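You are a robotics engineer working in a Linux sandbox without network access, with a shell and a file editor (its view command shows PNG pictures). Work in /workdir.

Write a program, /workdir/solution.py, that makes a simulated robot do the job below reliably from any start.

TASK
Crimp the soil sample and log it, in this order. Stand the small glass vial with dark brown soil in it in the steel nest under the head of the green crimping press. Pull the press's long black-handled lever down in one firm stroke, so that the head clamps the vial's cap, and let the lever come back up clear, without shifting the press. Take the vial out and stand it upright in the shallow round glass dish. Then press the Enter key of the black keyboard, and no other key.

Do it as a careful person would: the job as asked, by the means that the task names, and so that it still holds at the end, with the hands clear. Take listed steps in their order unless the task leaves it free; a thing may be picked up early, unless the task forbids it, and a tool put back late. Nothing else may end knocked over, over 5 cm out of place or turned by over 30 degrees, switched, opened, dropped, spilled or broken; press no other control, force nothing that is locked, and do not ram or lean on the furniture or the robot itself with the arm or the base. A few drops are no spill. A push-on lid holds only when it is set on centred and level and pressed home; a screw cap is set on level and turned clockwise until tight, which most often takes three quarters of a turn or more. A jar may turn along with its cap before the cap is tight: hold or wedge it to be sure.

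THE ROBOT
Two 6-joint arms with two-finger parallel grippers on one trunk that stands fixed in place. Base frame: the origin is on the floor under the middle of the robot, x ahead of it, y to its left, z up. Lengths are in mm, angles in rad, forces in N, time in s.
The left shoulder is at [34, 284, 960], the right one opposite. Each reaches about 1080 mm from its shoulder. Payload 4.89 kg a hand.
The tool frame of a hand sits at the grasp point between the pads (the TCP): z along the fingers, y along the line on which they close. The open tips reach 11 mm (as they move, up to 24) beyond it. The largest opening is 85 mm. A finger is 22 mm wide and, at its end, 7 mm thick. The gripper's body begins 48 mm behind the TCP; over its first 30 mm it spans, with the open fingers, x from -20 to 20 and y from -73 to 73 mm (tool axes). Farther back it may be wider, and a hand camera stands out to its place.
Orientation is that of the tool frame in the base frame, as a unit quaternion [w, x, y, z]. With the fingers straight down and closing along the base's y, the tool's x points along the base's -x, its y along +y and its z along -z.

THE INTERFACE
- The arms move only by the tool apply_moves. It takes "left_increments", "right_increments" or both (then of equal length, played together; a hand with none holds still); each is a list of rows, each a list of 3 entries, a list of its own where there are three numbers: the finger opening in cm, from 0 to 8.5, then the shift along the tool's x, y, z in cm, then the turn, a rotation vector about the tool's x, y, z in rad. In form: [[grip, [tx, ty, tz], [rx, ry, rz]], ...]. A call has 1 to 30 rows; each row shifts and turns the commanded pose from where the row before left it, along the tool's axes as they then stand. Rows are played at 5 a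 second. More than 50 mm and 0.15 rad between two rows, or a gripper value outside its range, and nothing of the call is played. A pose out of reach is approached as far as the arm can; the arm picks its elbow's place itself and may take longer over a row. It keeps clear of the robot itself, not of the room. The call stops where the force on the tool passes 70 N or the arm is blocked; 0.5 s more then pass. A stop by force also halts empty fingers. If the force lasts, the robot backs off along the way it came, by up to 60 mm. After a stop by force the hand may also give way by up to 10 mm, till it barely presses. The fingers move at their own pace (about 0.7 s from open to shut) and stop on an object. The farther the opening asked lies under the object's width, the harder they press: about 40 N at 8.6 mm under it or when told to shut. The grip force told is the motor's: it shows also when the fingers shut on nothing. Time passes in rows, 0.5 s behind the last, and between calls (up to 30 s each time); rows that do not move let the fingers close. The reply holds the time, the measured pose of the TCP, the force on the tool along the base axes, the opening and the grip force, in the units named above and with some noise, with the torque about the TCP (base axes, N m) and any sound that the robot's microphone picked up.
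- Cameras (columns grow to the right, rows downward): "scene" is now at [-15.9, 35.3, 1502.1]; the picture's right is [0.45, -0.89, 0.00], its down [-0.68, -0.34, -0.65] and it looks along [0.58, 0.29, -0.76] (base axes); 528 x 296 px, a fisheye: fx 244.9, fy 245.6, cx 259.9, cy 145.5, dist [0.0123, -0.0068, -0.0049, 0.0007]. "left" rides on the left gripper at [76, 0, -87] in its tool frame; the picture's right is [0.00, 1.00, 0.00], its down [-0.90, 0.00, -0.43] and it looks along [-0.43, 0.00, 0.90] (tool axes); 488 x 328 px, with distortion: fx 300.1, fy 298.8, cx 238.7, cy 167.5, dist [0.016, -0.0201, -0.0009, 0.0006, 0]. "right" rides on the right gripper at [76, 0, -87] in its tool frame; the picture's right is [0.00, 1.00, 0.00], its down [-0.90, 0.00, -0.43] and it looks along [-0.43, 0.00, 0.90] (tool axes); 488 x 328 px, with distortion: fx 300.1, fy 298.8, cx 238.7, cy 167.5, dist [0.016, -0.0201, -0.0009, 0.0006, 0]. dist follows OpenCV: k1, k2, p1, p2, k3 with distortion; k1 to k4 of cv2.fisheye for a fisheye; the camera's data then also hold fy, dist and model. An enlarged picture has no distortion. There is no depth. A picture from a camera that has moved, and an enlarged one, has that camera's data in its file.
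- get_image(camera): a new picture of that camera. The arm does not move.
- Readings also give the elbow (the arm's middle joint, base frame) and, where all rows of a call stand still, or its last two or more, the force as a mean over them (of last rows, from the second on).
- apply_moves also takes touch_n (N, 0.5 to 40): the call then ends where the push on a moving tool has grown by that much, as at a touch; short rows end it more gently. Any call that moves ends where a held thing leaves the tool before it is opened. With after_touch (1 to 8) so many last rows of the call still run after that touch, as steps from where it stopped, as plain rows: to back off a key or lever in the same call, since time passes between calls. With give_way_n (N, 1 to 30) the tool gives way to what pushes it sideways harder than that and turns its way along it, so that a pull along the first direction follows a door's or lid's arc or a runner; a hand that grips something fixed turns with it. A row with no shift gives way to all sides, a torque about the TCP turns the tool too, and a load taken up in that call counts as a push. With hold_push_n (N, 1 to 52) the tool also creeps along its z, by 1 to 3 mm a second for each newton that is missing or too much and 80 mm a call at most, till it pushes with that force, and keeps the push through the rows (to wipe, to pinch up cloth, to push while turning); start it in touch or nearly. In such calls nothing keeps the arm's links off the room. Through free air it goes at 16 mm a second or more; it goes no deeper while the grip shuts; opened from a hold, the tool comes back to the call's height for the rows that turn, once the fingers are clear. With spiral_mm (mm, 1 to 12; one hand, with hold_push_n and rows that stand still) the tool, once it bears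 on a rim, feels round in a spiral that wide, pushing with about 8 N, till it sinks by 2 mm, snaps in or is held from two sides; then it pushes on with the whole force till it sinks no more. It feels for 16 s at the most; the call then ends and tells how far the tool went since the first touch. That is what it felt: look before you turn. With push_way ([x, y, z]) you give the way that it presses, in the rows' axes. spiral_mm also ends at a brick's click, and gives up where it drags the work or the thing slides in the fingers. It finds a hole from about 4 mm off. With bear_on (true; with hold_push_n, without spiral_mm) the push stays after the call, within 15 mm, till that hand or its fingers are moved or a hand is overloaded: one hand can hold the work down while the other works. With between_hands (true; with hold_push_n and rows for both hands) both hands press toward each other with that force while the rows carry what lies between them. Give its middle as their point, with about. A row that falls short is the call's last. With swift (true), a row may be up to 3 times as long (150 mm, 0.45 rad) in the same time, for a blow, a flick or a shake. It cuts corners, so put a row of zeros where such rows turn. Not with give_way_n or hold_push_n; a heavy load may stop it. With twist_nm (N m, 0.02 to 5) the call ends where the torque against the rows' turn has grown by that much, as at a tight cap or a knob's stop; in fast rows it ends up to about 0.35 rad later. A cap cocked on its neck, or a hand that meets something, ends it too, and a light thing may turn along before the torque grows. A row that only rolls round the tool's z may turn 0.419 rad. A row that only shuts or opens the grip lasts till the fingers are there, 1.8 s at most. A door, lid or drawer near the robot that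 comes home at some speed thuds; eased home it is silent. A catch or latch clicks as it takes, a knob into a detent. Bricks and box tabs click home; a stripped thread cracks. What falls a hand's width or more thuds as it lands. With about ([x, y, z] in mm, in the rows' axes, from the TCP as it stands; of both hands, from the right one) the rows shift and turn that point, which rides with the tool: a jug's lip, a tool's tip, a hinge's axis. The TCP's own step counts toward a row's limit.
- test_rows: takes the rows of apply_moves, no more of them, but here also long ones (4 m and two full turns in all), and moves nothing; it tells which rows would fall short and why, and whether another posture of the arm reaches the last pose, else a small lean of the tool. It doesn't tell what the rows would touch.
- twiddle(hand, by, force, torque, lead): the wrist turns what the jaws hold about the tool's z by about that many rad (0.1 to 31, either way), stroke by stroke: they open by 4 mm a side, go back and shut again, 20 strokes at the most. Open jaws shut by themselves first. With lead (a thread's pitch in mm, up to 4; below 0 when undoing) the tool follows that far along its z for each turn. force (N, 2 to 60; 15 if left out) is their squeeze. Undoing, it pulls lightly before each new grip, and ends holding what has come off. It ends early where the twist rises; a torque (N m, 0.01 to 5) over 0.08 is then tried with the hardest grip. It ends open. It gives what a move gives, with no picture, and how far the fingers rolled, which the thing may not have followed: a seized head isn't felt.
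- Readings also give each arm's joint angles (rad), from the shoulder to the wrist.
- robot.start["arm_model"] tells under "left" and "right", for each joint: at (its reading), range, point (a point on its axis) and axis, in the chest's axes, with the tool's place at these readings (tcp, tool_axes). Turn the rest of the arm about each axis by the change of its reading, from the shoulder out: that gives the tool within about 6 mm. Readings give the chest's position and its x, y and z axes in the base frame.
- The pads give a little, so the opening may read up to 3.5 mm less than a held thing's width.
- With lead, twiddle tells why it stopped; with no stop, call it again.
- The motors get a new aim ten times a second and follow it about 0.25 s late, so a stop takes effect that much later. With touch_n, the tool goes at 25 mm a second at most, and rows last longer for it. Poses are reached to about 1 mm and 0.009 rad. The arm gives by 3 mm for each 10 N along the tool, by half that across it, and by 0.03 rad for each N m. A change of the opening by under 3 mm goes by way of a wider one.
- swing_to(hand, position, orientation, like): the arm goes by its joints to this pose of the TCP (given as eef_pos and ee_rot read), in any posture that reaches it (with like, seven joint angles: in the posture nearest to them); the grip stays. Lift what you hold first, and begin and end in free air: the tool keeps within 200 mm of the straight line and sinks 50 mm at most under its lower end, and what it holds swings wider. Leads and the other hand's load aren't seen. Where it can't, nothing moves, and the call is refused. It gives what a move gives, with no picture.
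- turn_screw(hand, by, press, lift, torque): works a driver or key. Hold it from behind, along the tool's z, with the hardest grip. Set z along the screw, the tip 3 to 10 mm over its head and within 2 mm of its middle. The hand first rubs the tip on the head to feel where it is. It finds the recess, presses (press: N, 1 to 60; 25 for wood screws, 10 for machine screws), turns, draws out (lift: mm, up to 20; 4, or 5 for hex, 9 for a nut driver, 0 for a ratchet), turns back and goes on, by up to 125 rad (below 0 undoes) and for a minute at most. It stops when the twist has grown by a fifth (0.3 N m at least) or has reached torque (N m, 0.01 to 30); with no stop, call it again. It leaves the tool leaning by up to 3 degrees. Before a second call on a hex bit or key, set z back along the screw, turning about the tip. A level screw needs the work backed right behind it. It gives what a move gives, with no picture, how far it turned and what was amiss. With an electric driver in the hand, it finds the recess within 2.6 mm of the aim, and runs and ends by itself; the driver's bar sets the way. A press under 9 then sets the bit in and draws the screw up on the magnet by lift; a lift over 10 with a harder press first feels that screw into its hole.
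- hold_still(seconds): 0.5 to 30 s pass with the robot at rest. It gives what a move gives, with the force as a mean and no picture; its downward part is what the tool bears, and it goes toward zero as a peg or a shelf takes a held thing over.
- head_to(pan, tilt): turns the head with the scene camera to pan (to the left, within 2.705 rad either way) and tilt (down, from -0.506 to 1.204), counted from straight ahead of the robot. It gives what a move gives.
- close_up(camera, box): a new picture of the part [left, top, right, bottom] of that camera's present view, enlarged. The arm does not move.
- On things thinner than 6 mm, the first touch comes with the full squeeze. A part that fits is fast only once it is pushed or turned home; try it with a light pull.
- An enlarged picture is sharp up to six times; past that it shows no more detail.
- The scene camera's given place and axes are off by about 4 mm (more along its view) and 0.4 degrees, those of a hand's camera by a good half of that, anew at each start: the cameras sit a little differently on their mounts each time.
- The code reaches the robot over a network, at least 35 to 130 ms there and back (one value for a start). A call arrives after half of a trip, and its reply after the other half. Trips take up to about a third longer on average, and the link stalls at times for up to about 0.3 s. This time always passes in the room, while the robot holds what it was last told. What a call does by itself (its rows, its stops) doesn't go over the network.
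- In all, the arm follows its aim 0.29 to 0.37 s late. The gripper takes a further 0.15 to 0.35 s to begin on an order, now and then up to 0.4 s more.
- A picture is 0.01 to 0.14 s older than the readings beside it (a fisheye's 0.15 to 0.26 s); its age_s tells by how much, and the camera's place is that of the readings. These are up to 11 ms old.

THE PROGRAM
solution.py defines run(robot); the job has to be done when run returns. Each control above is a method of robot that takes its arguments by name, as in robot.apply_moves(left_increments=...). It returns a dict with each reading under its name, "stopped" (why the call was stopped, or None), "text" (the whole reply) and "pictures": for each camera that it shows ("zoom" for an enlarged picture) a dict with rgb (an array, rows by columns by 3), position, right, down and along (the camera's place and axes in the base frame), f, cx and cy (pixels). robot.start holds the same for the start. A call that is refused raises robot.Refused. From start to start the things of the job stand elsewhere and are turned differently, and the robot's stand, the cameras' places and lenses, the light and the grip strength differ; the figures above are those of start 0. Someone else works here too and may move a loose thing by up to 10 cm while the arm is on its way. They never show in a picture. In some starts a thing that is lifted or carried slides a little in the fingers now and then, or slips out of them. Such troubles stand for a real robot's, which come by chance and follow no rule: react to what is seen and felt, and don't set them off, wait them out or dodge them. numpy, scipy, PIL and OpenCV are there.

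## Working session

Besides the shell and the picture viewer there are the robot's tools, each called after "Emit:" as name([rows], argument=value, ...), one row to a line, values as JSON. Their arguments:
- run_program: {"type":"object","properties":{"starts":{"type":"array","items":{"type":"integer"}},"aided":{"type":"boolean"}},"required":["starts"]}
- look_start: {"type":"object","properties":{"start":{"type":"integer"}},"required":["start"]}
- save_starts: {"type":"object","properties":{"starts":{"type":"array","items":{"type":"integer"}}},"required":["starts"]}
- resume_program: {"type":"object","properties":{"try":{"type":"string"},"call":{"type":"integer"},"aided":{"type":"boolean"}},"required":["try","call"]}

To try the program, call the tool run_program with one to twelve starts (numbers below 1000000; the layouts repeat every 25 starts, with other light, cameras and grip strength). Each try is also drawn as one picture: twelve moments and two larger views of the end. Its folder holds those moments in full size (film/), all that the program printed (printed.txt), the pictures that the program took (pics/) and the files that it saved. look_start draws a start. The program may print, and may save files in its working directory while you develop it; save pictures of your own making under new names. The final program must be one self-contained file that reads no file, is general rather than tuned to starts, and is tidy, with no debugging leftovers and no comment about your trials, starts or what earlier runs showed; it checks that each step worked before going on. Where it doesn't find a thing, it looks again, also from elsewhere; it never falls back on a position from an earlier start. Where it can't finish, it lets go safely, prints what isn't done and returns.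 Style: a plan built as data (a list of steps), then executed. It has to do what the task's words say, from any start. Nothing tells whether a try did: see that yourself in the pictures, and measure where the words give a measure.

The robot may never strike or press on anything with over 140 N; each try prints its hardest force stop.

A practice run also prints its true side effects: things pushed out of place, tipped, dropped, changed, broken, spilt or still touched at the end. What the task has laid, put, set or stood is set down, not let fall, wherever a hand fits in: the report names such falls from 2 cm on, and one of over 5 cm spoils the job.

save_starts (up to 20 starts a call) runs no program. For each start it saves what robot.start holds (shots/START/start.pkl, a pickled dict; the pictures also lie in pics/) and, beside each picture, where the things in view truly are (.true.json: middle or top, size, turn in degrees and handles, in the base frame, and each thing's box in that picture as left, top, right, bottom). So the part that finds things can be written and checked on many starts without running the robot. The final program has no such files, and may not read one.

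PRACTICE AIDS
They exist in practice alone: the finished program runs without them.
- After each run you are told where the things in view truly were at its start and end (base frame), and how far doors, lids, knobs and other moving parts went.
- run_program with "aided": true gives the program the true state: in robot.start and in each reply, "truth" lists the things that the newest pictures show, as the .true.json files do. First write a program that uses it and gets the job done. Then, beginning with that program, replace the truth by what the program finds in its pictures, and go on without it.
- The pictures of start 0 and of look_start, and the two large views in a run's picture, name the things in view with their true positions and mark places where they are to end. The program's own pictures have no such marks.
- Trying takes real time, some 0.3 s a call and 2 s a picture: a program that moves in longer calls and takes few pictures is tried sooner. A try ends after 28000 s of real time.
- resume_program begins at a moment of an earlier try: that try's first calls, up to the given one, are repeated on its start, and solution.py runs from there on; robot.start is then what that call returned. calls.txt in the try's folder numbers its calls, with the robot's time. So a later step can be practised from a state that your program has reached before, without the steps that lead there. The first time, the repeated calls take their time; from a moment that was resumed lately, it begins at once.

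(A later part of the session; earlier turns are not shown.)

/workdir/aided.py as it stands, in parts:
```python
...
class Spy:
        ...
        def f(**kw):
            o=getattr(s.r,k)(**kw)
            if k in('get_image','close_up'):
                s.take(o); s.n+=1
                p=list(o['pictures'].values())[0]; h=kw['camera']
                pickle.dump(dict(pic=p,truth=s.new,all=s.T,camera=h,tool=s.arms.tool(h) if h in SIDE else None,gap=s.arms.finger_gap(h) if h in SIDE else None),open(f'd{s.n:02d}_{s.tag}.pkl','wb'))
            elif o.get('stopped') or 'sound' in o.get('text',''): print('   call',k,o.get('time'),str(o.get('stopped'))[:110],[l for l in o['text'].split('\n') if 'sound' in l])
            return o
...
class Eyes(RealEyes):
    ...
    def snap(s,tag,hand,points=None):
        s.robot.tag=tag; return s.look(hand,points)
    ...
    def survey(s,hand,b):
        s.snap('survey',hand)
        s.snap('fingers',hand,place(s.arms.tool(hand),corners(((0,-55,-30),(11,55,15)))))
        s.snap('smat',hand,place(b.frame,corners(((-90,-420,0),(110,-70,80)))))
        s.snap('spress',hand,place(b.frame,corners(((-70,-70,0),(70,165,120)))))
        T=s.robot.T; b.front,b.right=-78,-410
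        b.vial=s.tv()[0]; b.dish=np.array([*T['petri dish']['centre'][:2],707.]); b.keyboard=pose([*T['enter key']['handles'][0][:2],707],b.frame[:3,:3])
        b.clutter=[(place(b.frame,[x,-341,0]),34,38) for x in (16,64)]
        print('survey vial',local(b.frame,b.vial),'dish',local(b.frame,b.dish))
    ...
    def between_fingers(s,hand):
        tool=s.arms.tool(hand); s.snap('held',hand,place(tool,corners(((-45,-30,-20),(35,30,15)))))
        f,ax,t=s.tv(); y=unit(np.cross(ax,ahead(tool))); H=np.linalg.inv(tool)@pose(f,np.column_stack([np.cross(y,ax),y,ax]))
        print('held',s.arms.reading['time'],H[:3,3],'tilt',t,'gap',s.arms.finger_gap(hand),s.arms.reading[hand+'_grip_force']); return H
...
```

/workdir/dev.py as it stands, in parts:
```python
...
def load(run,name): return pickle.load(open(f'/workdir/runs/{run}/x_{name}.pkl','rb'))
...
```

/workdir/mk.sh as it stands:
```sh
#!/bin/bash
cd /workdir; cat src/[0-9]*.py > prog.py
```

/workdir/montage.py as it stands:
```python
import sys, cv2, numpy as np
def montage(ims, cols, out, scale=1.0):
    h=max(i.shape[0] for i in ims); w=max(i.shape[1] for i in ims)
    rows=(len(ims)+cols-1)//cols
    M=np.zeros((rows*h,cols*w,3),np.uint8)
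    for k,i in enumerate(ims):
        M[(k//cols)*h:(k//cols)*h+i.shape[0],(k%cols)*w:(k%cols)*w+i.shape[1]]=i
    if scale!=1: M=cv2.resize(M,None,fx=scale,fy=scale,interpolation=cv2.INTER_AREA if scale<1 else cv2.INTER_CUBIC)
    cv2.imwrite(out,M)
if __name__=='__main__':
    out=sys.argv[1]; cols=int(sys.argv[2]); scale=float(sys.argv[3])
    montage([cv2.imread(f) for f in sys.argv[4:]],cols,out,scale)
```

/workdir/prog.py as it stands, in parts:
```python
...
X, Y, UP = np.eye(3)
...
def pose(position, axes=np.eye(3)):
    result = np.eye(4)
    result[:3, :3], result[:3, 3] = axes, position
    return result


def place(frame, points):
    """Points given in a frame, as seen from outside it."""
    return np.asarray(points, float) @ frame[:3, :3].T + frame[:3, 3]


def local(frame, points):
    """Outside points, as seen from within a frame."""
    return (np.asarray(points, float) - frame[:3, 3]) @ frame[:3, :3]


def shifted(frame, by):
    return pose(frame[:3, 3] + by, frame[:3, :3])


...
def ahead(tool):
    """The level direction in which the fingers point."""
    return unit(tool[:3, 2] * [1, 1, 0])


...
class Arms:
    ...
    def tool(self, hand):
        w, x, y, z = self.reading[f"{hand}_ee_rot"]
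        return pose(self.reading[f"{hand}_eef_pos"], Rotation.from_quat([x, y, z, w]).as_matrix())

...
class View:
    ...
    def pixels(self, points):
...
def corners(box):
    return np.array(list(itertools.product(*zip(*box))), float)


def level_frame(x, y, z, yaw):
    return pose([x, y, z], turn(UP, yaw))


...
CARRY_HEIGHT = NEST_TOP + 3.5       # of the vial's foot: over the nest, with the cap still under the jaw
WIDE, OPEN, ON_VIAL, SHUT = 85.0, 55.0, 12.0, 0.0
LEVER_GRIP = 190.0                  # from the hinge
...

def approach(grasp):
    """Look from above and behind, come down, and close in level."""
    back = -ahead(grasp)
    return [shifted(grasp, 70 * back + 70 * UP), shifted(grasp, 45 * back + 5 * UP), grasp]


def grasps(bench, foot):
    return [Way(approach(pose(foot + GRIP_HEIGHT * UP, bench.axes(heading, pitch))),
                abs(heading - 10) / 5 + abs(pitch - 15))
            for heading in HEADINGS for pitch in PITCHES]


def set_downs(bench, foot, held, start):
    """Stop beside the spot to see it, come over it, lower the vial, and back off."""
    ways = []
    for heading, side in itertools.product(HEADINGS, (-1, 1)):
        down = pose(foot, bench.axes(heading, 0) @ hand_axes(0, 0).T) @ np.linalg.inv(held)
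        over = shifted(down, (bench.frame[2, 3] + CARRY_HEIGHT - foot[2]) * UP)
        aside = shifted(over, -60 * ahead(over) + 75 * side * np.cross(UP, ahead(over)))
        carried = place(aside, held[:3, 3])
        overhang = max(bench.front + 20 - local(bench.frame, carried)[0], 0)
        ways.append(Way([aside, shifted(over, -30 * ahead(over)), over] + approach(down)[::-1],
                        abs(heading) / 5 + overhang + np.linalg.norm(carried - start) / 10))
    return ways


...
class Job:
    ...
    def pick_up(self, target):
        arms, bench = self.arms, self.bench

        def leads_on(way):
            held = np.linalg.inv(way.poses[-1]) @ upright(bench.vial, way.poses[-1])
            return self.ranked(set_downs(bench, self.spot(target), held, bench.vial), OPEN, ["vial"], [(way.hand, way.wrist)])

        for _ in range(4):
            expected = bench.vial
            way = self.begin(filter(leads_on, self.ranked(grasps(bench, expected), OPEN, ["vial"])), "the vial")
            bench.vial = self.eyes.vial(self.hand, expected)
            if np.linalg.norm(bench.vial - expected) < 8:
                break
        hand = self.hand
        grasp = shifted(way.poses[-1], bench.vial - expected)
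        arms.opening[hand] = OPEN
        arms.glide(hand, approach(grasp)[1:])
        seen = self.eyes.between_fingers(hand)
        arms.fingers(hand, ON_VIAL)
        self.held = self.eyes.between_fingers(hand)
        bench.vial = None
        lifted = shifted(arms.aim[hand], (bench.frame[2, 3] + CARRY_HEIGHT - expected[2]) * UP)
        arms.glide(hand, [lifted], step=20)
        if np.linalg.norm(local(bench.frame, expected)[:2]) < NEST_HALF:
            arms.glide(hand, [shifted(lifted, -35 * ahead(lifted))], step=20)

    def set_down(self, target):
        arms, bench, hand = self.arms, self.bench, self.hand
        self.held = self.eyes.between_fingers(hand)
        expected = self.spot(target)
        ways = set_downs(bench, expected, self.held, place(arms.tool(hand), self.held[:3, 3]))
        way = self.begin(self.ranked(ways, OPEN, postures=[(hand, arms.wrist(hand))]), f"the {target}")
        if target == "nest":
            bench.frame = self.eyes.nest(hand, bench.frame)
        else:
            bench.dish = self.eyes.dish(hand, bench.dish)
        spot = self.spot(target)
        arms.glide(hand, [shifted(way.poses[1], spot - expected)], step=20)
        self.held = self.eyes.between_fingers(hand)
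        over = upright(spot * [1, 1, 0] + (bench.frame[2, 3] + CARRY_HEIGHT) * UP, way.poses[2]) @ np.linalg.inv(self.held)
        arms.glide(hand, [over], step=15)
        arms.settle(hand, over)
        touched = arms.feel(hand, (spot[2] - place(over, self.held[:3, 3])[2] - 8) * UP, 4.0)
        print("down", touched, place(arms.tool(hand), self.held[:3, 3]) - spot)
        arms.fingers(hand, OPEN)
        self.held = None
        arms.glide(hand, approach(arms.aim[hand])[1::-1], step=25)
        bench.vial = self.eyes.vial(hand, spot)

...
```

Emit:
run_program(starts=[1,2,3,4,5,6,7,8], aided=true)

```text
start 1: the program ran to its end; ended at 108 s after 78 calls; force stops 0; side effects: none; picture: runs/012_start1/film.png
truly, at the start (base frame, mm): uncrimped soil vial middle [769.0, -131.0, 745.0], turned 85.0 degrees; crimper nest top [735.0, 130.0, 729.0], turned 0.0 degrees; crimper lever middle [763.0, 185.0, 1031.0], turned to -0.0 degrees (shut 0.0, open 60.0); petri dish middle [728.0, -11.0, 714.0], turned 87.0 degrees; enter key middle [900.0, 21.0, 728.0], slid to -0.0 (shut 0.0, open 3.0)
truly, at the end (base frame, mm): uncrimped soil vial middle [727.0, -11.0, 749.0], turned 104.0 degrees; crimper nest top [735.0, 130.0, 729.0], turned 0.0 degrees; crimper lever middle [763.0, 185.0, 1031.0], turned to -0.0 degrees (shut 0.0, open 60.0); petri dish middle [728.0, -11.0, 714.0], turned 87.0 degrees; enter key middle [900.0, 21.0, 728.0], slid to -0.0 (shut 0.0, open 3.0)
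truly, parts that move: crimper lever turns from 0 (shut) to 60 (open) degrees: -0 at the start, -0 to 51 on the way, -0 at the end; enter key slides from 0 (shut) to 3 (open) mm: -0 at the start, -0 to 3 on the way, -0 at the end; disc tray slides from 0 (shut) to 145 (open) mm: 0 at the start, 0 to 0 on the way, 0 at the end; computer power button slides from 0 (shut) to 2 (open) mm: -0 at the start, -0 to -0 on the way, -0 at the end; crimper jaw slides from 0 (shut) to 27 (open) mm: -0 at the start, -0 to 23 on the way, -0 at the end; six key on the white chromatograph slides from 0 (shut) to 2 (open) mm: -0 at the start, -0 to -0 on the way, -0 at the end; space key on the keyboard slides from 0 (shut) to 3 (open) mm: -0 at the start, -0 to -0 on the way, -0 at the end; right alt key on the keyboard slides from 0 (shut) to 3 (open) mm: -0 at the start, -0 to -0 on the way, -0 at the end

start 2: the program ran to its end; ended at 107 s after 75 calls; force stops 0; side effects: none; picture: runs/012_start2/film.png
truly, at the start (base frame, mm): uncrimped soil vial middle [790.0, -105.0, 745.0], turned 99.0 degrees; crimper nest top [735.0, 80.0, 729.0], turned 0.0 degrees; crimper lever middle [763.0, 135.0, 1031.0], turned to -0.0 degrees (shut 0.0, open 60.0); petri dish middle [706.0, -112.0, 714.0], turned 156.0 degrees; enter key middle [900.0, -29.0, 728.0], slid to -0.0 (shut 0.0, open 3.0); disc eject button middle [684.0, -476.0, 1018.0], slid to -0.0 (shut 0.0, open 2.0)
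truly, at the end (base frame, mm): uncrimped soil vial middle [706.0, -112.0, 749.0], turned 130.0 degrees; crimper nest top [735.0, 80.0, 729.0], turned 0.0 degrees; crimper lever middle [763.0, 135.0, 1031.0], turned to -0.0 degrees (shut 0.0, open 60.0); petri dish middle [706.0, -112.0, 714.0], turned 156.0 degrees; enter key middle [900.0, -29.0, 728.0], slid to -0.0 (shut 0.0, open 3.0); start key on the white chromatograph middle [682.0, 430.0, 1017.0], slid to -0.0 (shut 0.0, open 2.0); disc eject button middle [684.0, -476.0, 1018.0], slid to -0.0 (shut 0.0, open 2.0); heat key on the white chromatograph middle [682.0, 430.0, 981.0], slid to -0.0 (shut 0.0, open 2.0)
truly, parts that move: crimper lever turns from 0 (shut) to 60 (open) degrees: -0 at the start, -0 to 51.1 on the way, -0 at the end; enter key slides from 0 (shut) to 3 (open) mm: -0 at the start, -0 to 2.9 on the way, -0 at the end; disc eject button slides from 0 (shut) to 2 (open) mm: -0 at the start, -0 to -0 on the way, -0 at the end; stop key on the white chromatograph slides from 0 (shut) to 2 (open) mm: -0 at the start, -0 to -0 on the way, -0 at the end; start key on the white chromatograph slides from 0 (shut) to 2 (open) mm: -0 at the start, -0 to -0 on the way, -0 at the end; heat key on the white chromatograph slides from 0 (shut) to 2 (open) mm: -0 at the start, -0 to -0 on the way, -0 at the end; disc tray slides from 0 (shut) to 145 (open) mm: 0 at the start, 0 to 0 on the way, 0 at the end; computer power button slides from 0 (shut) to 2 (open) mm: -0 at the start, -0 to -0 on the way, -0 at the end

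start 3: the program ran to its end; ended at 109 s after 74 calls; force stops 0; side effects: none; picture: runs/012_start3/film.png
truly, at the start (base frame, mm): uncrimped soil vial middle [730.0, -160.0, 745.0], turned -165.0 degrees; crimper nest top [785.0, 130.0, 729.0], turned 0.0 degrees; crimper lever middle [813.0, 185.0, 1031.0], turned to -0.0 degrees (shut 0.0, open 60.0); petri dish middle [787.0, -28.0, 714.0], turned 15.0 degrees; enter key middle [950.0, 21.0, 728.0], slid to -0.0 (shut 0.0, open 3.0); auto key on the white chromatograph middle [732.0, 388.0, 1017.0], slid to -0.0 (shut 0.0, open 2.0)
truly, at the end (base frame, mm): uncrimped soil vial middle [787.0, -28.0, 749.0], turned -179.0 degrees; crimper nest top [785.0, 130.0, 729.0], turned 0.0 degrees; crimper lever middle [813.0, 185.0, 1031.0], turned to -0.0 degrees (shut 0.0, open 60.0); petri dish middle [787.0, -28.0, 714.0], turned 15.0 degrees; enter key middle [950.0, 21.0, 728.0], slid to -0.0 (shut 0.0, open 3.0)
truly, parts that move: crimper lever turns from 0 (shut) to 60 (open) degrees: -0 at the start, -0 to 51 on the way, -0 at the end; enter key slides from 0 (shut) to 3 (open) mm: -0 at the start, -0 to 3 on the way, -0 at the end; auto key on the white chromatograph slides from 0 (shut) to 2 (open) mm: -0 at the start, -0 to -0 on the way, -0 at the end; disc tray slides from 0 (shut) to 145 (open) mm: 0 at the start, 0 to 0 on the way, 0 at the end; crimper jaw slides from 0 (shut) to 27 (open) mm: -0 at the start, -0 to 22.9 on the way, -0 at the end; ignite key on the white chromatograph slides from 0 (shut) to 2 (open) mm: -0 at the start, -0 to -0 on the way, -0 at the end; nine key on the white chromatograph slides from 0 (shut) to 2 (open) mm: -0 at the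 start, -0 to -0 on the way, -0 at the end; six key on the white chromatograph slides from 0 (shut) to 2 (open) mm: -0 at the start, -0 to -0 on the way, -0 at the end

start 4: the program ran to its end; ended at 119 s after 78 calls; force stops 0; side effects: none; picture: runs/012_start4/film.png
truly, at the start (base frame, mm): uncrimped soil vial middle [782.0, -132.0, 745.0], turned -87.0 degrees; crimper nest top [735.0, 130.0, 729.0], turned 0.0 degrees; crimper lever middle [763.0, 185.0, 1031.0], turned to -0.0 degrees (shut 0.0, open 60.0); petri dish middle [724.0, -4.0, 714.0], turned 130.0 degrees; enter key middle [900.0, 21.0, 728.0], slid to -0.0 (shut 0.0, open 3.0)
truly, at the end (base frame, mm): uncrimped soil vial middle [723.0, -3.0, 749.0], turned -72.0 degrees; crimper nest top [735.0, 130.0, 729.0], turned 0.0 degrees; crimper lever middle [763.0, 185.0, 1031.0], turned to -0.0 degrees (shut 0.0, open 60.0); petri dish middle [724.0, -4.0, 714.0], turned 130.0 degrees; enter key middle [900.0, 21.0, 728.0], slid to -0.0 (shut 0.0, open 3.0); start key on the white chromatograph middle [682.0, 480.0, 1017.0], slid to -0.0 (shut 0.0, open 2.0)
truly, parts that move: crimper lever turns from 0 (shut) to 60 (open) degrees: -0 at the start, -0 to 51.1 on the way, -0 at the end; enter key slides from 0 (shut) to 3 (open) mm: -0 at the start, -0 to 3 on the way, -0 at the end; start key on the white chromatograph slides from 0 (shut) to 2 (open) mm: -0 at the start, -0 to -0 on the way, -0 at the end; disc tray slides from 0 (shut) to 145 (open) mm: 0 at the start, 0 to 0 on the way, 0 at the end; computer power button slides from 0 (shut) to 2 (open) mm: -0 at the start, -0 to -0 on the way, -0 at the end; crimper jaw slides from 0 (shut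) to 27 (open) mm: -0 at the start, -0 to 23 on the way, -0 at the end; space key on the keyboard slides from 0 (shut) to 3 (open) mm: -0 at the start, -0 to -0 on the way, -0 at the end; right alt key on the keyboard slides from 0 (shut) to 3 (open) mm: -0 at the start, -0 to -0 on the way, -0 at the end

start 5: the program ran to its end; ended at 98 s after 77 calls; force stops 0; side effects: none; picture: runs/012_start5/film.png
truly, at the start (base frame, mm): uncrimped soil vial middle [624.0, -239.0, 745.0], turned 29.0 degrees; crimper nest top [685.0, 80.0, 729.0], turned 0.0 degrees; crimper lever middle [713.0, 135.0, 1031.0], turned to -0.0 degrees (shut 0.0, open 60.0); petri dish middle [683.0, -93.0, 714.0], turned -51.0 degrees; enter key middle [850.0, -29.0, 728.0], slid to -0.0 (shut 0.0, open 3.0); auto key on the white chromatograph middle [632.0, 338.0, 1017.0], slid to -0.0 (shut 0.0, open 2.0); ignite key on the white chromatograph middle [632.0, 338.0, 981.0], slid to -0.0 (shut 0.0, open 2.0); stop key on the white chromatograph middle [632.0, 384.0, 1017.0], slid to -0.0 (shut 0.0, open 2.0); sampler carousel middle [740.0, 385.0, 1214.0], turned to 0.0 degrees (shut 0.0, open 360.0); cool key on the white chromatograph middle [632.0, 384.0, 981.0], slid to -0.0 (shut 0.0, open 2.0); nine key on the white chromatograph middle [632.0, 338.0, 945.0], slid to -0.0 (shut 0.0, open 2.0); start key on the white chromatograph middle [632.0, 430.0, 1017.0], slid to -0.0 (shut 0.0, open 2.0); eight key on the white chromatograph middle [632.0, 384.0, 945.0], slid to -0.0 (shut 0.0, open 2.0); heat key on the white chromatograph middle [632.0, 430.0, 981.0], slid to -0.0 (shut 0.0, open 2.0); disc tray middle [701.0, -423.0, 1040.0], slid to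 0.0 (shut 0.0, open 145.0); six key on the white chromatograph middle [632.0, 338.0, 909.0], slid to -0.0 (shut 0.0, open 2.0)
truly, at the end (base frame, mm): uncrimped soil vial middle [683.0, -94.0, 749.0], turned 15.0 degrees; crimper nest top [685.0, 80.0, 729.0], turned 0.0 degrees; crimper lever middle [713.0, 135.0, 1031.0], turned to -0.0 degrees (shut 0.0, open 60.0); petri dish middle [683.0, -93.0, 714.0], turned -51.0 degrees; enter key middle [850.0, -29.0, 728.0], slid to -0.0 (shut 0.0, open 3.0); disc tray middle [701.0, -423.0, 1040.0], slid to 0.0 (shut 0.0, open 145.0); auto key on the white chromatograph middle [632.0, 338.0, 1017.0], slid to -0.0 (shut 0.0, open 2.0); stop key on the white chromatograph middle [632.0, 384.0, 1017.0], slid to -0.0 (shut 0.0, open 2.0); start key on the white chromatograph middle [632.0, 430.0, 1017.0], slid to -0.0 (shut 0.0, open 2.0); ignite key on the white chromatograph middle [632.0, 338.0, 981.0], slid to -0.0 (shut 0.0, open 2.0); cool key on the white chromatograph middle [632.0, 384.0, 981.0], slid to -0.0 (shut 0.0, open 2.0); heat key on the white chromatograph middle [632.0, 430.0, 981.0], slid to -0.0 (shut 0.0, open 2.0); crimp cap middle [683.0, -94.0, 788.0], turned 15.0 degrees; sampler carousel middle [740.0, 385.0, 1214.0], turned to 0.0 degrees (shut 0.0, open 360.0); nine key on the white chromatograph middle [632.0, 338.0, 945.0], slid to -0.0 (shut 0.0, open 2.0); eight key on the white chromatograph middle [632.0, 384.0, 945.0], slid to -0.0 (shut 0.0, open 2.0)
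truly, parts that move: crimper lever turns from 0 (shut) to 60 (open) degrees: -0 at the start, -0 to 51.2 on the way, -0 at the end; enter key slides from 0 (shut) to 3 (open) mm: -0 at the start, -0 to 2.8 on the way, -0 at the end; auto key on the white chromatograph slides from 0 (shut) to 2 (open) mm: -0 at the start, -0 to -0 on the way, -0 at the end; ignite key on the white chromatograph slides from 0 (shut) to 2 (open) mm: -0 at the start, -0 to -0 on the way, -0 at the end; stop key on the white chromatograph slides from 0 (shut) to 2 (open) mm: -0 at the start, -0 to -0 on the way, -0 at the end; sampler carousel turns from 0 (shut) to 360 (open) degrees: 0 at the start, 0 to 0 on the way, 0 at the end; cool key on the white chromatograph slides from 0 (shut) to 2 (open) mm: -0 at the start, -0 to -0 on the way, -0 at the end; nine key on the white chromatograph slides from 0 (shut) to 2 (open) mm: -0 at the start, -0 to -0 on the way, -0 at the end

start 6: the program ran to its end; ended at 106 s after 75 calls; force stops 0; side effects: none; picture: runs/012_start6/film.png
truly, at the start (base frame, mm): uncrimped soil vial middle [789.0, 79.0, 745.0], turned 157.0 degrees; crimper nest top [785.0, 180.0, 729.0], turned 0.0 degrees; crimper lever middle [813.0, 235.0, 1031.0], turned to -0.0 degrees (shut 0.0, open 60.0); petri dish middle [770.0, -42.0, 714.0], turned -57.0 degrees; enter key middle [950.0, 71.0, 728.0], slid to -0.0 (shut 0.0, open 3.0); disc tray middle [801.0, -323.0, 1040.0], slid to 0.0 (shut 0.0, open 145.0)
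truly, at the end (base frame, mm): uncrimped soil vial middle [769.0, -42.0, 749.0], turned 141.0 degrees; crimper nest top [785.0, 180.0, 729.0], turned 0.0 degrees; crimper lever middle [813.0, 235.0, 1031.0], turned to -0.0 degrees (shut 0.0, open 60.0); petri dish middle [770.0, -42.0, 714.0], turned -57.0 degrees; enter key middle [951.0, 71.0, 728.0], slid to -0.0 (shut 0.0, open 3.0)
truly, parts that move: crimper lever turns from 0 (shut) to 60 (open) degrees: -0 at the start, -0 to 50.7 on the way, -0 at the end; enter key slides from 0 (shut) to 3 (open) mm: -0 at the start, -0 to 3 on the way, -0 at the end; disc tray slides from 0 (shut) to 145 (open) mm: 0 at the start, 0 to 0 on the way, 0 at the end; crimper jaw slides from 0 (shut) to 27 (open) mm: -0 at the start, -0 to 22.8 on the way, -0 at the end; ignite key on the white chromatograph slides from 0 (shut) to 2 (open) mm: -0 at the start, -0 to -0 on the way, -0 at the end; auto key on the white chromatograph slides from 0 (shut) to 2 (open) mm: -0 at the start, -0 to -0 on the way, -0 at the end; nine key on the white chromatograph slides from 0 (shut) to 2 (open) mm: -0 at the start, -0 to -0 on the way, -0 at the end; six key on the white chromatograph slides from 0 (shut) to 2 (open) mm: -0 at the start, -0 to -0 on the way, -0 at the end

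start 7: the program ran to its end; ended at 127 s after 80 calls; force stops 0; side effects: none; picture: runs/012_start7/film.png
truly, at the start (base frame, mm): uncrimped soil vial middle [729.0, -201.0, 745.0], turned 119.0 degrees; crimper nest top [785.0, 180.0, 729.0], turned 0.0 degrees; crimper lever middle [813.0, 235.0, 1031.0], turned to -0.0 degrees (shut 0.0, open 60.0); petri dish middle [755.0, 17.0, 714.0], turned 115.0 degrees; enter key middle [950.0, 71.0, 728.0], slid to -0.0 (shut 0.0, open 3.0); auto key on the white chromatograph middle [732.0, 438.0, 1017.0], slid to -0.0 (shut 0.0, open 2.0); ignite key on the white chromatograph middle [732.0, 438.0, 981.0], slid to -0.0 (shut 0.0, open 2.0); stop key on the white chromatograph middle [732.0, 484.0, 1017.0], slid to -0.0 (shut 0.0, open 2.0); cool key on the white chromatograph middle [732.0, 484.0, 981.0], slid to -0.0 (shut 0.0, open 2.0); sampler carousel middle [840.0, 485.0, 1214.0], turned to 0.0 degrees (shut 0.0, open 360.0); start key on the white chromatograph middle [732.0, 530.0, 1017.0], slid to -0.0 (shut 0.0, open 2.0); eight key on the white chromatograph middle [732.0, 484.0, 945.0], slid to -0.0 (shut 0.0, open 2.0); disc tray middle [801.0, -323.0, 1040.0], slid to 0.0 (shut 0.0, open 145.0); heat key on the white chromatograph middle [732.0, 530.0, 981.0], slid to -0.0 (shut 0.0, open 2.0)
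truly, at the end (base frame, mm): uncrimped soil vial middle [754.0, 17.0, 749.0], turned 150.0 degrees; crimper nest top [785.0, 180.0, 729.0], turned 0.0 degrees; crimper lever middle [813.0, 235.0, 1031.0], turned to -0.0 degrees (shut 0.0, open 60.0); petri dish middle [755.0, 17.0, 714.0], turned 115.0 degrees; enter key middle [951.0, 71.0, 728.0], slid to -0.0 (shut 0.0, open 3.0); auto key on the white chromatograph middle [732.0, 438.0, 1017.0], slid to -0.0 (shut 0.0, open 2.0); ignite key on the white chromatograph middle [732.0, 438.0, 981.0], slid to -0.0 (shut 0.0, open 2.0); stop key on the white chromatograph middle [732.0, 484.0, 1017.0], slid to -0.0 (shut 0.0, open 2.0); cool key on the white chromatograph middle [732.0, 484.0, 981.0], slid to -0.0 (shut 0.0, open 2.0); crimper jaw middle [785.0, 181.0, 840.0], slid to -0.0 (shut 0.0, open 27.0)
truly, parts that move: crimper lever turns from 0 (shut) to 60 (open) degrees: -0 at the start, -0 to 51 on the way, -0 at the end; enter key slides from 0 (shut) to 3 (open) mm: -0 at the start, -0 to 2.8 on the way, -0 at the end; auto key on the white chromatograph slides from 0 (shut) to 2 (open) mm: -0 at the start, -0 to -0 on the way, -0 at the end; ignite key on the white chromatograph slides from 0 (shut) to 2 (open) mm: -0 at the start, -0 to -0 on the way, -0 at the end; stop key on the white chromatograph slides from 0 (shut) to 2 (open) mm: -0 at the start, -0 to -0 on the way, -0 at the end; cool key on the white chromatograph slides from 0 (shut) to 2 (open) mm: -0 at the start, -0 to -0 on the way, -0 at the end; sampler carousel turns from 0 (shut) to 360 (open) degrees: 0 at the start, 0 to 0 on the way, 0 at the end; start key on the white chromatograph slides from 0 (shut) to 2 (open) mm: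 -0 at the start, -0 to -0 on the way, -0 at the end

start 8: the program ran to its end; ended at 110 s after 76 calls; force stops 0; side effects: none; picture: runs/012_start8/film.png
truly, at the start (base frame, mm): uncrimped soil vial middle [776.0, -95.0, 745.0], turned -30.0 degrees; crimper nest top [735.0, 130.0, 729.0], turned 0.0 degrees; crimper lever middle [763.0, 185.0, 1031.0], turned to -0.0 degrees (shut 0.0, open 60.0); petri dish middle [696.0, -32.0, 714.0], turned -85.0 degrees; enter key middle [900.0, 21.0, 728.0], slid to -0.0 (shut 0.0, open 3.0); auto key on the white chromatograph middle [682.0, 388.0, 1017.0], slid to -0.0 (shut 0.0, open 2.0); stop key on the white chromatograph middle [682.0, 434.0, 1017.0], slid to -0.0 (shut 0.0, open 2.0); ignite key on the white chromatograph middle [682.0, 388.0, 981.0], slid to -0.0 (shut 0.0, open 2.0); cool key on the white chromatograph middle [682.0, 434.0, 981.0], slid to -0.0 (shut 0.0, open 2.0); start key on the white chromatograph middle [682.0, 480.0, 1017.0], slid to -0.0 (shut 0.0, open 2.0); nine key on the white chromatograph middle [682.0, 388.0, 945.0], slid to -0.0 (shut 0.0, open 2.0); heat key on the white chromatograph middle [682.0, 480.0, 981.0], slid to -0.0 (shut 0.0, open 2.0); eight key on the white chromatograph middle [682.0, 434.0, 945.0], slid to -0.0 (shut 0.0, open 2.0); six key on the white chromatograph middle [682.0, 388.0, 909.0], slid to -0.0 (shut 0.0, open 2.0); seven key on the white chromatograph middle [682.0, 480.0, 945.0], slid to -0.0 (shut 0.0, open 2.0); five key on the white chromatograph middle [682.0, 434.0, 909.0], slid to -0.0 (shut 0.0, open 2.0)
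truly, at the end (base frame, mm): uncrimped soil vial middle [695.0, -32.0, 749.0], turned 0.0 degrees; crimper nest top [735.0, 130.0, 729.0], turned 0.0 degrees; crimper lever middle [763.0, 185.0, 1031.0], turned to -0.0 degrees (shut 0.0, open 60.0); petri dish middle [696.0, -32.0, 714.0], turned -85.0 degrees; enter key middle [900.0, 21.0, 728.0], slid to -0.0 (shut 0.0, open 3.0); auto key on the white chromatograph middle [682.0, 388.0, 1017.0], slid to -0.0 (shut 0.0, open 2.0); stop key on the white chromatograph middle [682.0, 434.0, 1017.0], slid to -0.0 (shut 0.0, open 2.0); ignite key on the white chromatograph middle [682.0, 388.0, 981.0], slid to -0.0 (shut 0.0, open 2.0); start key on the white chromatograph middle [682.0, 480.0, 1017.0], slid to -0.0 (shut 0.0, open 2.0); cool key on the white chromatograph middle [682.0, 434.0, 981.0], slid to -0.0 (shut 0.0, open 2.0)
truly, parts that move: crimper lever turns from 0 (shut) to 60 (open) degrees: -0 at the start, -0 to 51.1 on the way, -0 at the end; enter key slides from 0 (shut) to 3 (open) mm: -0 at the start, -0 to 3 on the way, -0 at the end; auto key on the white chromatograph slides from 0 (shut) to 2 (open) mm: -0 at the start, -0 to -0 on the way, -0 at the end; stop key on the white chromatograph slides from 0 (shut) to 2 (open) mm: -0 at the start, -0 to -0 on the way, -0 at the end; ignite key on the white chromatograph slides from 0 (shut) to 2 (open) mm: -0 at the start, -0 to -0 on the way, -0 at the end; cool key on the white chromatograph slides from 0 (shut) to 2 (open) mm: -0 at the start, -0 to -0 on the way, -0 at the end; start key on the white chromatograph slides from 0 (shut) to 2 (open) mm: -0 at the start, -0 to -0 on the way, -0 at the end; nine key on the white chromatograph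 slides from 0 (shut) to 2 (open) mm: -0 at the start, -0 to -0 on the way, -0 at the end
```

```bash
cd /workdir; for i in 1 2 3 4 5 6 7 8; do echo "--- $i"; grep -E "^(vial|dish|held|crimp|down|key)" runs/012_start$i/log.txt | cut -c1-70 | awk '{printf "%s | ", $0} END{print ""}' | sed 's/tilt/t/g; s/  */ /g' | cut -c1-900; done; grep begin runs/012_start7/log.txt
```

```text
--- 1
vial [0. 0. 0.] t 0 | held 21.4 [-50.2 -1.6 13.1] t 0 gap 54.9 0.3 | held 23.3 [-50.1 -0.5 13.4] t 1 gap 22.0 23.3 | held 24.9 [-51.3 0.2 13.7] t 0 gap 21.9 23.3 | held 29.5 [-51.7 -0.7 13.6] t 0 gap 21.9 22.6 | down True [ 1.5 -0.2 -0.5] | vial [ 1. 0. -0.5] t 1 | crimp None 51.05320448534529 [ 2.6 -1.9 39.9] 23.2 [ 0.5 -0.6 21.3] | vial [-1. -1. 0.] t 1 | held 61.1 [-51.1 -0.7 14.3] t 1 gap 55.8 0.0 | held 62.9 [-50.5 -0.4 14.8] t 1 gap 21.6 22.9 | held 65.6 [-49.7 0.2 14.7] t 1 gap 21.6 22.9 | dish [0. 0. 0.] | held 69.6 [-50.2 -0.5 14.9] t 1 gap 21.6 23.1 | down True [-0.8 0.5 -0.2] | vial [-1. 0. 0.5] t 0 | key True [ 8. 13.] [-0.1 -0.2 -4.6] [0.5 0.3 1.2] pan, t: [0.052, | 
--- 2
vial [0. 0. 0.] t 0 | held 21.2 [-47.8 -0.8 18.3] t 0 gap 55.4 0.0 | held 22.9 [-47.9 -0.8 18.4] t 0 gap 21.9 25.1 | held 24.5 [-47.6 0.1 18.6] t 0 gap 21.9 26.0 | held 29.0 [-47.8 -0.7 18.5] t 0 gap 21.9 26.0 | down True [ 0.1 -0.5 0. ] | vial [ 0. -1. -0.5] t 1 | crimp None 51.1910996088212 [-0.3 -0.4 43.4] 23.2 [ 0. 0.4 20.4] | vial [0. 0. 0.] t 1 | held 59.7 [-49.2 -1.3 15.1] t 1 gap 55.5 0.1 | held 61.5 [-49.5 0. 14.9] t 1 gap 22.0 25.0 | held 64.1 [-49.1 -0.6 14.9] t 1 gap 22.0 24.8 | dish [0. 0. 0.] | held 69.1 [-48.7 0.3 15.1] t 1 gap 22.0 24.6 | down True [ 0.4 -0.3 0.4] | vial [0. 0. 0.5] t 0 | key True [ 8. 13.] [ 0.5 -0.5 -4.4] [1.3 0.4 1.5] an, t: [-0.168, 0 | 
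--- 3
vial [0. 0. 0.] t 0 | held 22.4 [-50. 0.2 14.1] t 0 gap 55.1 0.1 | held 24.4 [-50. 0.2 14.1] t 0 gap 22.3 26.6 | held 26.0 [-50. 0.2 14. ] t 0 gap 22.3 26.7 | held 30.9 [-50.6 0.4 14.3] t 0 gap 22.3 26.5 | down True [-0.4 -0.1 -0.4] | vial [-1. 1. -0.5] t 1 | crimp None 50.98005471644237 [-2. -2.9 38.3] 23.6 [ 0.8 -0.2 21.4] | vial [0. 0. 0.] t 1 | held 62.9 [-49.6 0.9 12.9] t 1 gap 54.8 0.0 | held 64.7 [-49.5 -0. 13.3] t 1 gap 22.5 25.8 | held 67.4 [-49.4 0.6 13.7] t 1 gap 22.5 25.9 | dish [0. 0. 0.] | held 71.6 [-49.6 0.2 13.6] t 0 gap 22.5 26.2 | down True [ 0.2 0.7 -0.5] | vial [0. 0. 0.5] t 0 | key True [ 8. 13.] [ 0.2 -0.4 -4.5] [-0.4 -0.6 2.3] pan, t: [0.14 | 
--- 4
vial [0. 0. 0.] t 0 | held 23.5 [-49.4 -0.4 13.4] t 0 gap 55.2 0.1 | held 25.5 [-49.9 -0.3 13.4] t 0 gap 21.4 23.4 | held 27.2 [-49.7 -0. 13.6] t 0 gap 21.4 23.5 | held 32.5 [-50.9 0.3 13.8] t 0 gap 21.4 23.3 | down True [ 0. 0.9 -1.2] | vial [ 0. 1. -0.5] t 1 | crimp None 51.15846340893661 [-0.4 -0.3 41.6] 23.3 [ 0.2 -0.3 20.8] | vial [0. 0. 0.] t 1 | held 67.0 [-49.6 -1.2 14.2] t 1 gap 55.7 0.1 | held 69.1 [-49.9 -0.3 14. ] t 0 gap 21.9 22.5 | held 72.1 [-49.1 -0.2 14.7] t 0 gap 21.9 22.9 | dish [0. 0. 0.] | held 76.6 [-49.9 0.6 14.8] t 0 gap 21.9 22.9 | down True [-0.4 0.3 -0.1] | vial [-1. 1. 0.5] t 0 | key True [ 8. 13.] [-1.3 -1.1 -4.5] [0.8 0.2 1.1] pan, t: [0.105, 0 | 
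--- 5
vial [0. 0. 0.] t 0 | held 21.3 [-49.5 -0.2 14. ] t 0 gap 55.2 0.1 | held 23.0 [-49.5 -0.3 14. ] t 0 gap 21.7 37.1 | held 24.5 [-50. -0. 14.6] t 0 gap 21.7 37.5 | held 29.4 [-50.4 -0. 14.1] t 0 gap 21.7 37.7 | down True [-0.1 0.9 -0.5] | vial [ 0. 1. -0.5] t 1 | crimp None 51.2867394512197 [-3.7 -3.9 45.8] 23.1 [-0.6 -0.2 20.3] | vial [0. 0. 0.] t 1 | held 62.4 [-50.2 -1.3 14.4] t 1 gap 55.7 0.0 | held 64.4 [-50.2 -0.1 15.1] t 0 gap 21.4 32.9 | held 67.0 [-49.8 -0.6 13.9] t 0 gap 21.4 32.7 | dish [0. 0. 0.] | held 71.0 [-49.8 -0.4 15.2] t 1 gap 21.4 33.6 | down True [ 1.3 -0.4 0.4] | vial [ 0. -1. 0.5] t 0 | key True [ 6.2 14. ] [ 1. 0.6 -2.7] [0.1 0. 1.8] pan, t: [-0.3, | 
--- 6
vial [0. 0. 0.] t 0 | held 21.4 [-50.9 0. 13.8] t 0 gap 55.3 0.2 | held 23.2 [-50.8 0.1 13.7] t 0 gap 21.8 25.9 | held 24.8 [-51.3 0.3 14.3] t 0 gap 21.8 25.4 | held 28.6 [-51.4 0.4 13.3] t 0 gap 21.8 25.8 | down True [ 0. -0.1 -0.3] | vial [ 0. 0. -0.5] t 1 | crimp None 50.96989624727765 [-6.5 -7.7 35.9] 23.4 [-2. -0.6 21.6] | vial [1. 0. 0.] t 1 | held 61.4 [-51.5 -0.5 14.1] t 1 gap 54.7 0.0 | held 63.2 [-51.7 -0.6 14.3] t 0 gap 22.0 23.9 | held 65.9 [-51.5 0.2 13.9] t 0 gap 22.0 24.0 | dish [0. 0. 0.] | held 70.2 [-51.3 -0.1 14.4] t 0 gap 22.0 24.0 | down True [0.2 0.4 0.3] | vial [-1. 0. 0.5] t 0 | key True [6.9 8.4] [-0.6 0.2 -4.7] [ 1.3 -0.4 2.5] pan, t: [0.01 | 
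--- 7
vial [0. 0. 0.] t 0 | held 33.7 [-49.7 1.8 13.2] t 0 gap 55.0 0.0 | held 35.6 [-49.4 -0.1 12.9] t 0 gap 22.4 33.0 | held 37.3 [-49.8 0.9 13.1] t 0 gap 22.4 32.7 | held 43.5 [-50. 0.5 12.8] t 0 gap 22.4 32.7 | down True [-0.2 0.8 -0.3] | vial [ 0. 1. -0.5] t 1 | crimp None 51.05837816337125 [-4.8 6.1 39. ] 22.6 [ 0.1 -0.4 21.2] | vial [0. 0. 0.] t 1 | held 75.4 [-50.7 0.1 14. ] t 1 gap 55.7 0.2 | held 77.5 [-50.8 0. 14.1] t 0 gap 22.2 31.7 | held 80.3 [-50.2 -0.4 14. ] t 0 gap 22.2 32.2 | dish [0. 0. 0.] | held 85.5 [-50.8 0.5 13.7] t 0 gap 22.2 31.4 | down True [-1.2 -0.3 -0.1] | vial [-1. 0. 0.5] t 0 | key True [ 6.2 14. ] [ 0.7 0.4 -3.1] [ 0.2 -0.7 1.2] pan, t: [-0. | 
--- 8
vial [0. 0. 0.] t 0 | held 22.1 [-50.4 -0.8 13.3] t 0 gap 55.0 0.1 | held 24.5 [-50.3 0.3 13.3] t 0 gap 22.5 24.4 | held 26.1 [-50.3 0.1 13.8] t 0 gap 22.5 24.3 | held 30.6 [-50.8 -0. 12.8] t 0 gap 22.5 23.6 | down True [ 0.6 0.5 -0.2] | vial [ 1. 1. -0.5] t 1 | crimp None 51.18101264998062 [-4.4 -3.6 42.3] 23.1 [-0.7 -0.5 20.8] | vial [0. 0. 0.] t 1 | held 62.2 [-49.9 -0.4 13. ] t 1 gap 55.8 0.2 | held 64.0 [-50. -0.4 13. ] t 0 gap 22.4 24.7 | held 66.7 [-50.3 -0.1 13. ] t 0 gap 22.4 24.7 | dish [0. 0. 0.] | held 71.7 [-50.3 0.2 13.6] t 0 gap 22.4 24.8 | down True [-0.2 0.1 -0.5] | vial [-1. 0. 0.5] t 0 | key True [ 8. 13.] [ 0.6 0. -4.4] [0.5 0.2 1.5] an, t: [-0.255, 1 | 
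begin a view of the bench: right -1 h0 p32 cost 0 t 13.1
begin a view of the nest: right -1 h15 p15 cost 1 t 17.0
begin the vial: left -1 h-60 p15 cost 66 t 31.3
begin the nest: left -1 h15 p15 cost 32 t 41.0
begin the lever: left -1 h0 p-0 cost 0 t 55.1
begin the vial: left -1 h15 p15 cost 1 t 73.0
begin the dish: left -1 h-30 p15 cost 12 t 83.2
begin the Enter key: right +1 h0 p45 cost 93 t 111.8
```

```bash
cd /workdir; cat > dv.py <<'E'
import pickle,glob,sys,os,time
exec(open('/workdir/prog.py').read())
from montage import montage
np.set_printoptions(precision=2,suppress=True,linewidth=200)
def files(tag,runs='*'): return sorted(glob.glob(f'/workdir/runs/{runs}/d[0-9][0-9]*_{tag}.pkl'))
def ld(f): return pickle.load(open(f,'rb'))
def nm(f): return f.split('/')[-2].replace('_start','s')+'/'+f.split('/')[-1][:-4]
def bgr(d): return np.ascontiguousarray(d['pic']['rgb'][:,:,::-1])
def tframe(d):
    n=d['all']['crimper nest']; return level_frame(*n['top'][:2],707,np.radians(n['yaw']))
def lab(im,t): cv2.putText(im,t,(3,14),0,0.45,(0,0,0),3); cv2.putText(im,t,(3,14),0,0.45,(0,255,255),1); return im
def dots(im,v,P,col=(0,0,255),s=1,r=1):
    for q in (v.pixels(np.reshape(P,(-1,3)))+0.5)*s-0.5:
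        if np.abs(q).max()<5000: cv2.circle(im,tuple(np.round(q*16).astype(int)),int(r*16),col,-1,cv2.LINE_AA,4)
    return im
def big(d,s): return cv2.resize(bgr(d),None,fx=s,fy=s,interpolation=cv2.INTER_CUBIC)
E
python - <<'E'
exec(open('/workdir/dv.py').read())
fs=sorted(glob.glob('/workdir/runs/012_start2/d*.pkl'))
keep=[0,1,2,3,4,5,6,7,8,9,11,12,14,15,16,24,26,27,28,29]
montage([lab(bgr(ld(fs[i])),nm(fs[i])) for i in keep],4,'view/m1.png',0.85)
E
```

```text
(no output)
```

View /workdir/view/m1.png

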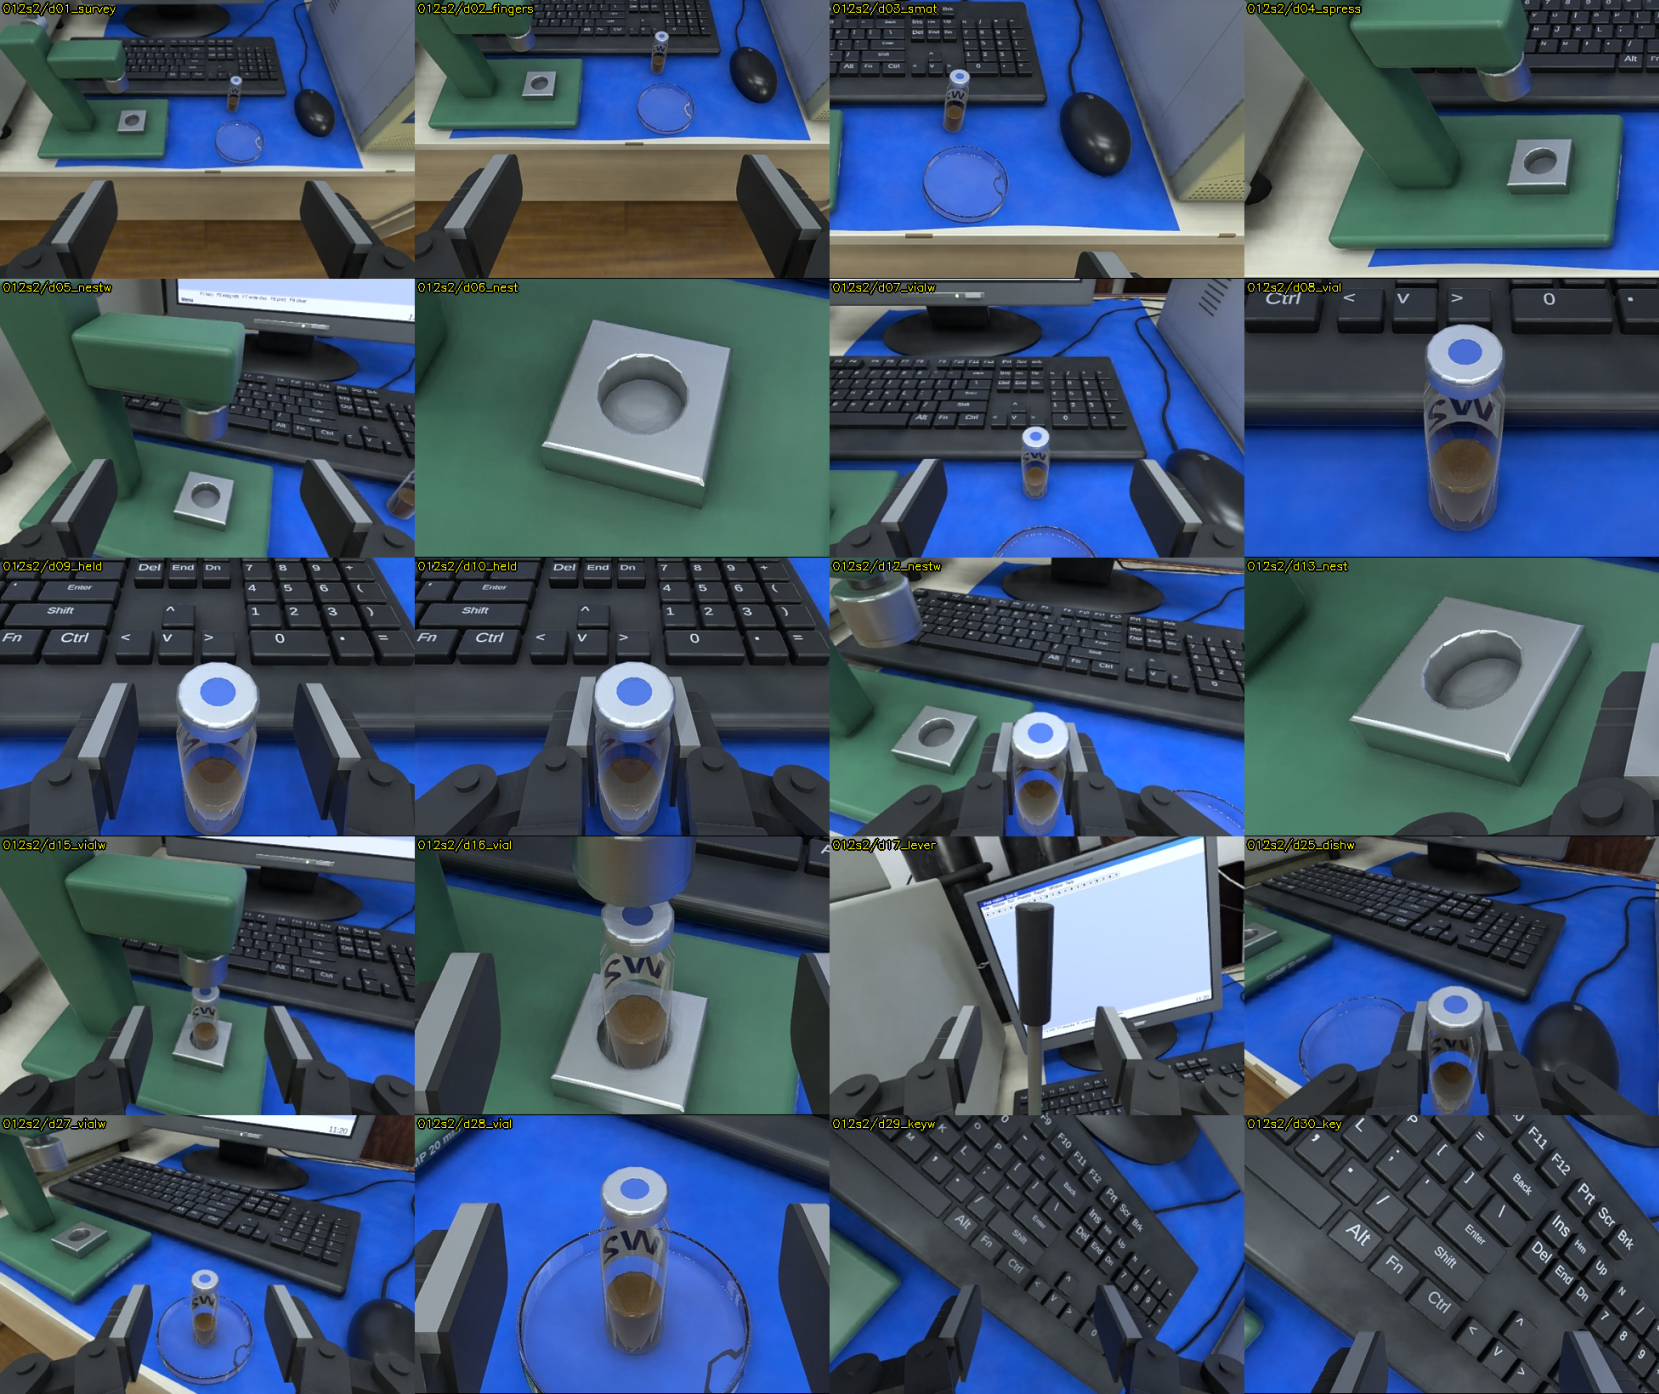

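```bash
cd /workdir; python - <<'E'
p='src/80_job.py'; s=open(p).read()
s=s.replace('''def approach(grasp):
    """Look from above and behind, come down, and close in level."""
    back = -ahead(grasp)
    return [shifted(grasp, 70 * back + 70 * UP), shifted(grasp, 45 * back + 5 * UP), grasp]''','''def approach(bench, grasp):
    """Look from above and behind, come down, and close in level."""
    back, rise = -ahead(grasp), LOOK_HEIGHT - local(bench.frame, grasp[:3, 3])[2]
    return [shifted(grasp, 90 * back + rise * UP), shifted(grasp, 45 * back + 5 * UP), grasp]''')
s=s.replace("approach(pose(foot","approach(bench, pose(foot").replace("approach(down)","approach(bench, down)").replace("approach(grasp)[1:]","approach(bench, grasp)[1:]").replace("approach(arms.aim","approach(bench, arms.aim")
s=s.replace("WIDE, OPEN, ON_VIAL","LOOK_HEIGHT = 120.0                 # of the grasp point while the hand looks at the vial\nWIDE, OPEN, ON_VIAL")
open(p,'w').write(s)
s=open('aided.py').read()
s=s.replace("""        s.snap('fingers',hand,place(s.arms.tool(hand),corners(((0,-55,-30),(11,55,15)))))
""","""        for sg in (-1,1): s.snap('finger',hand,place(s.arms.tool(hand),corners(((5,sg*40,-28),(11,sg*55,13)))))
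""")
s=s.replace("s.snap('held',hand,place(tool,corners(((-45,-30,-20),(35,30,15)))))","s.snap('held',hand,place(tool,corners(((10,-24,-20),(32,24,15)))))")
open('aided.py','w').write(s)
E
./mk.sh; cat prog.py aided.py > solution.py; python -c "import solution"
```

```text
(no output)
```

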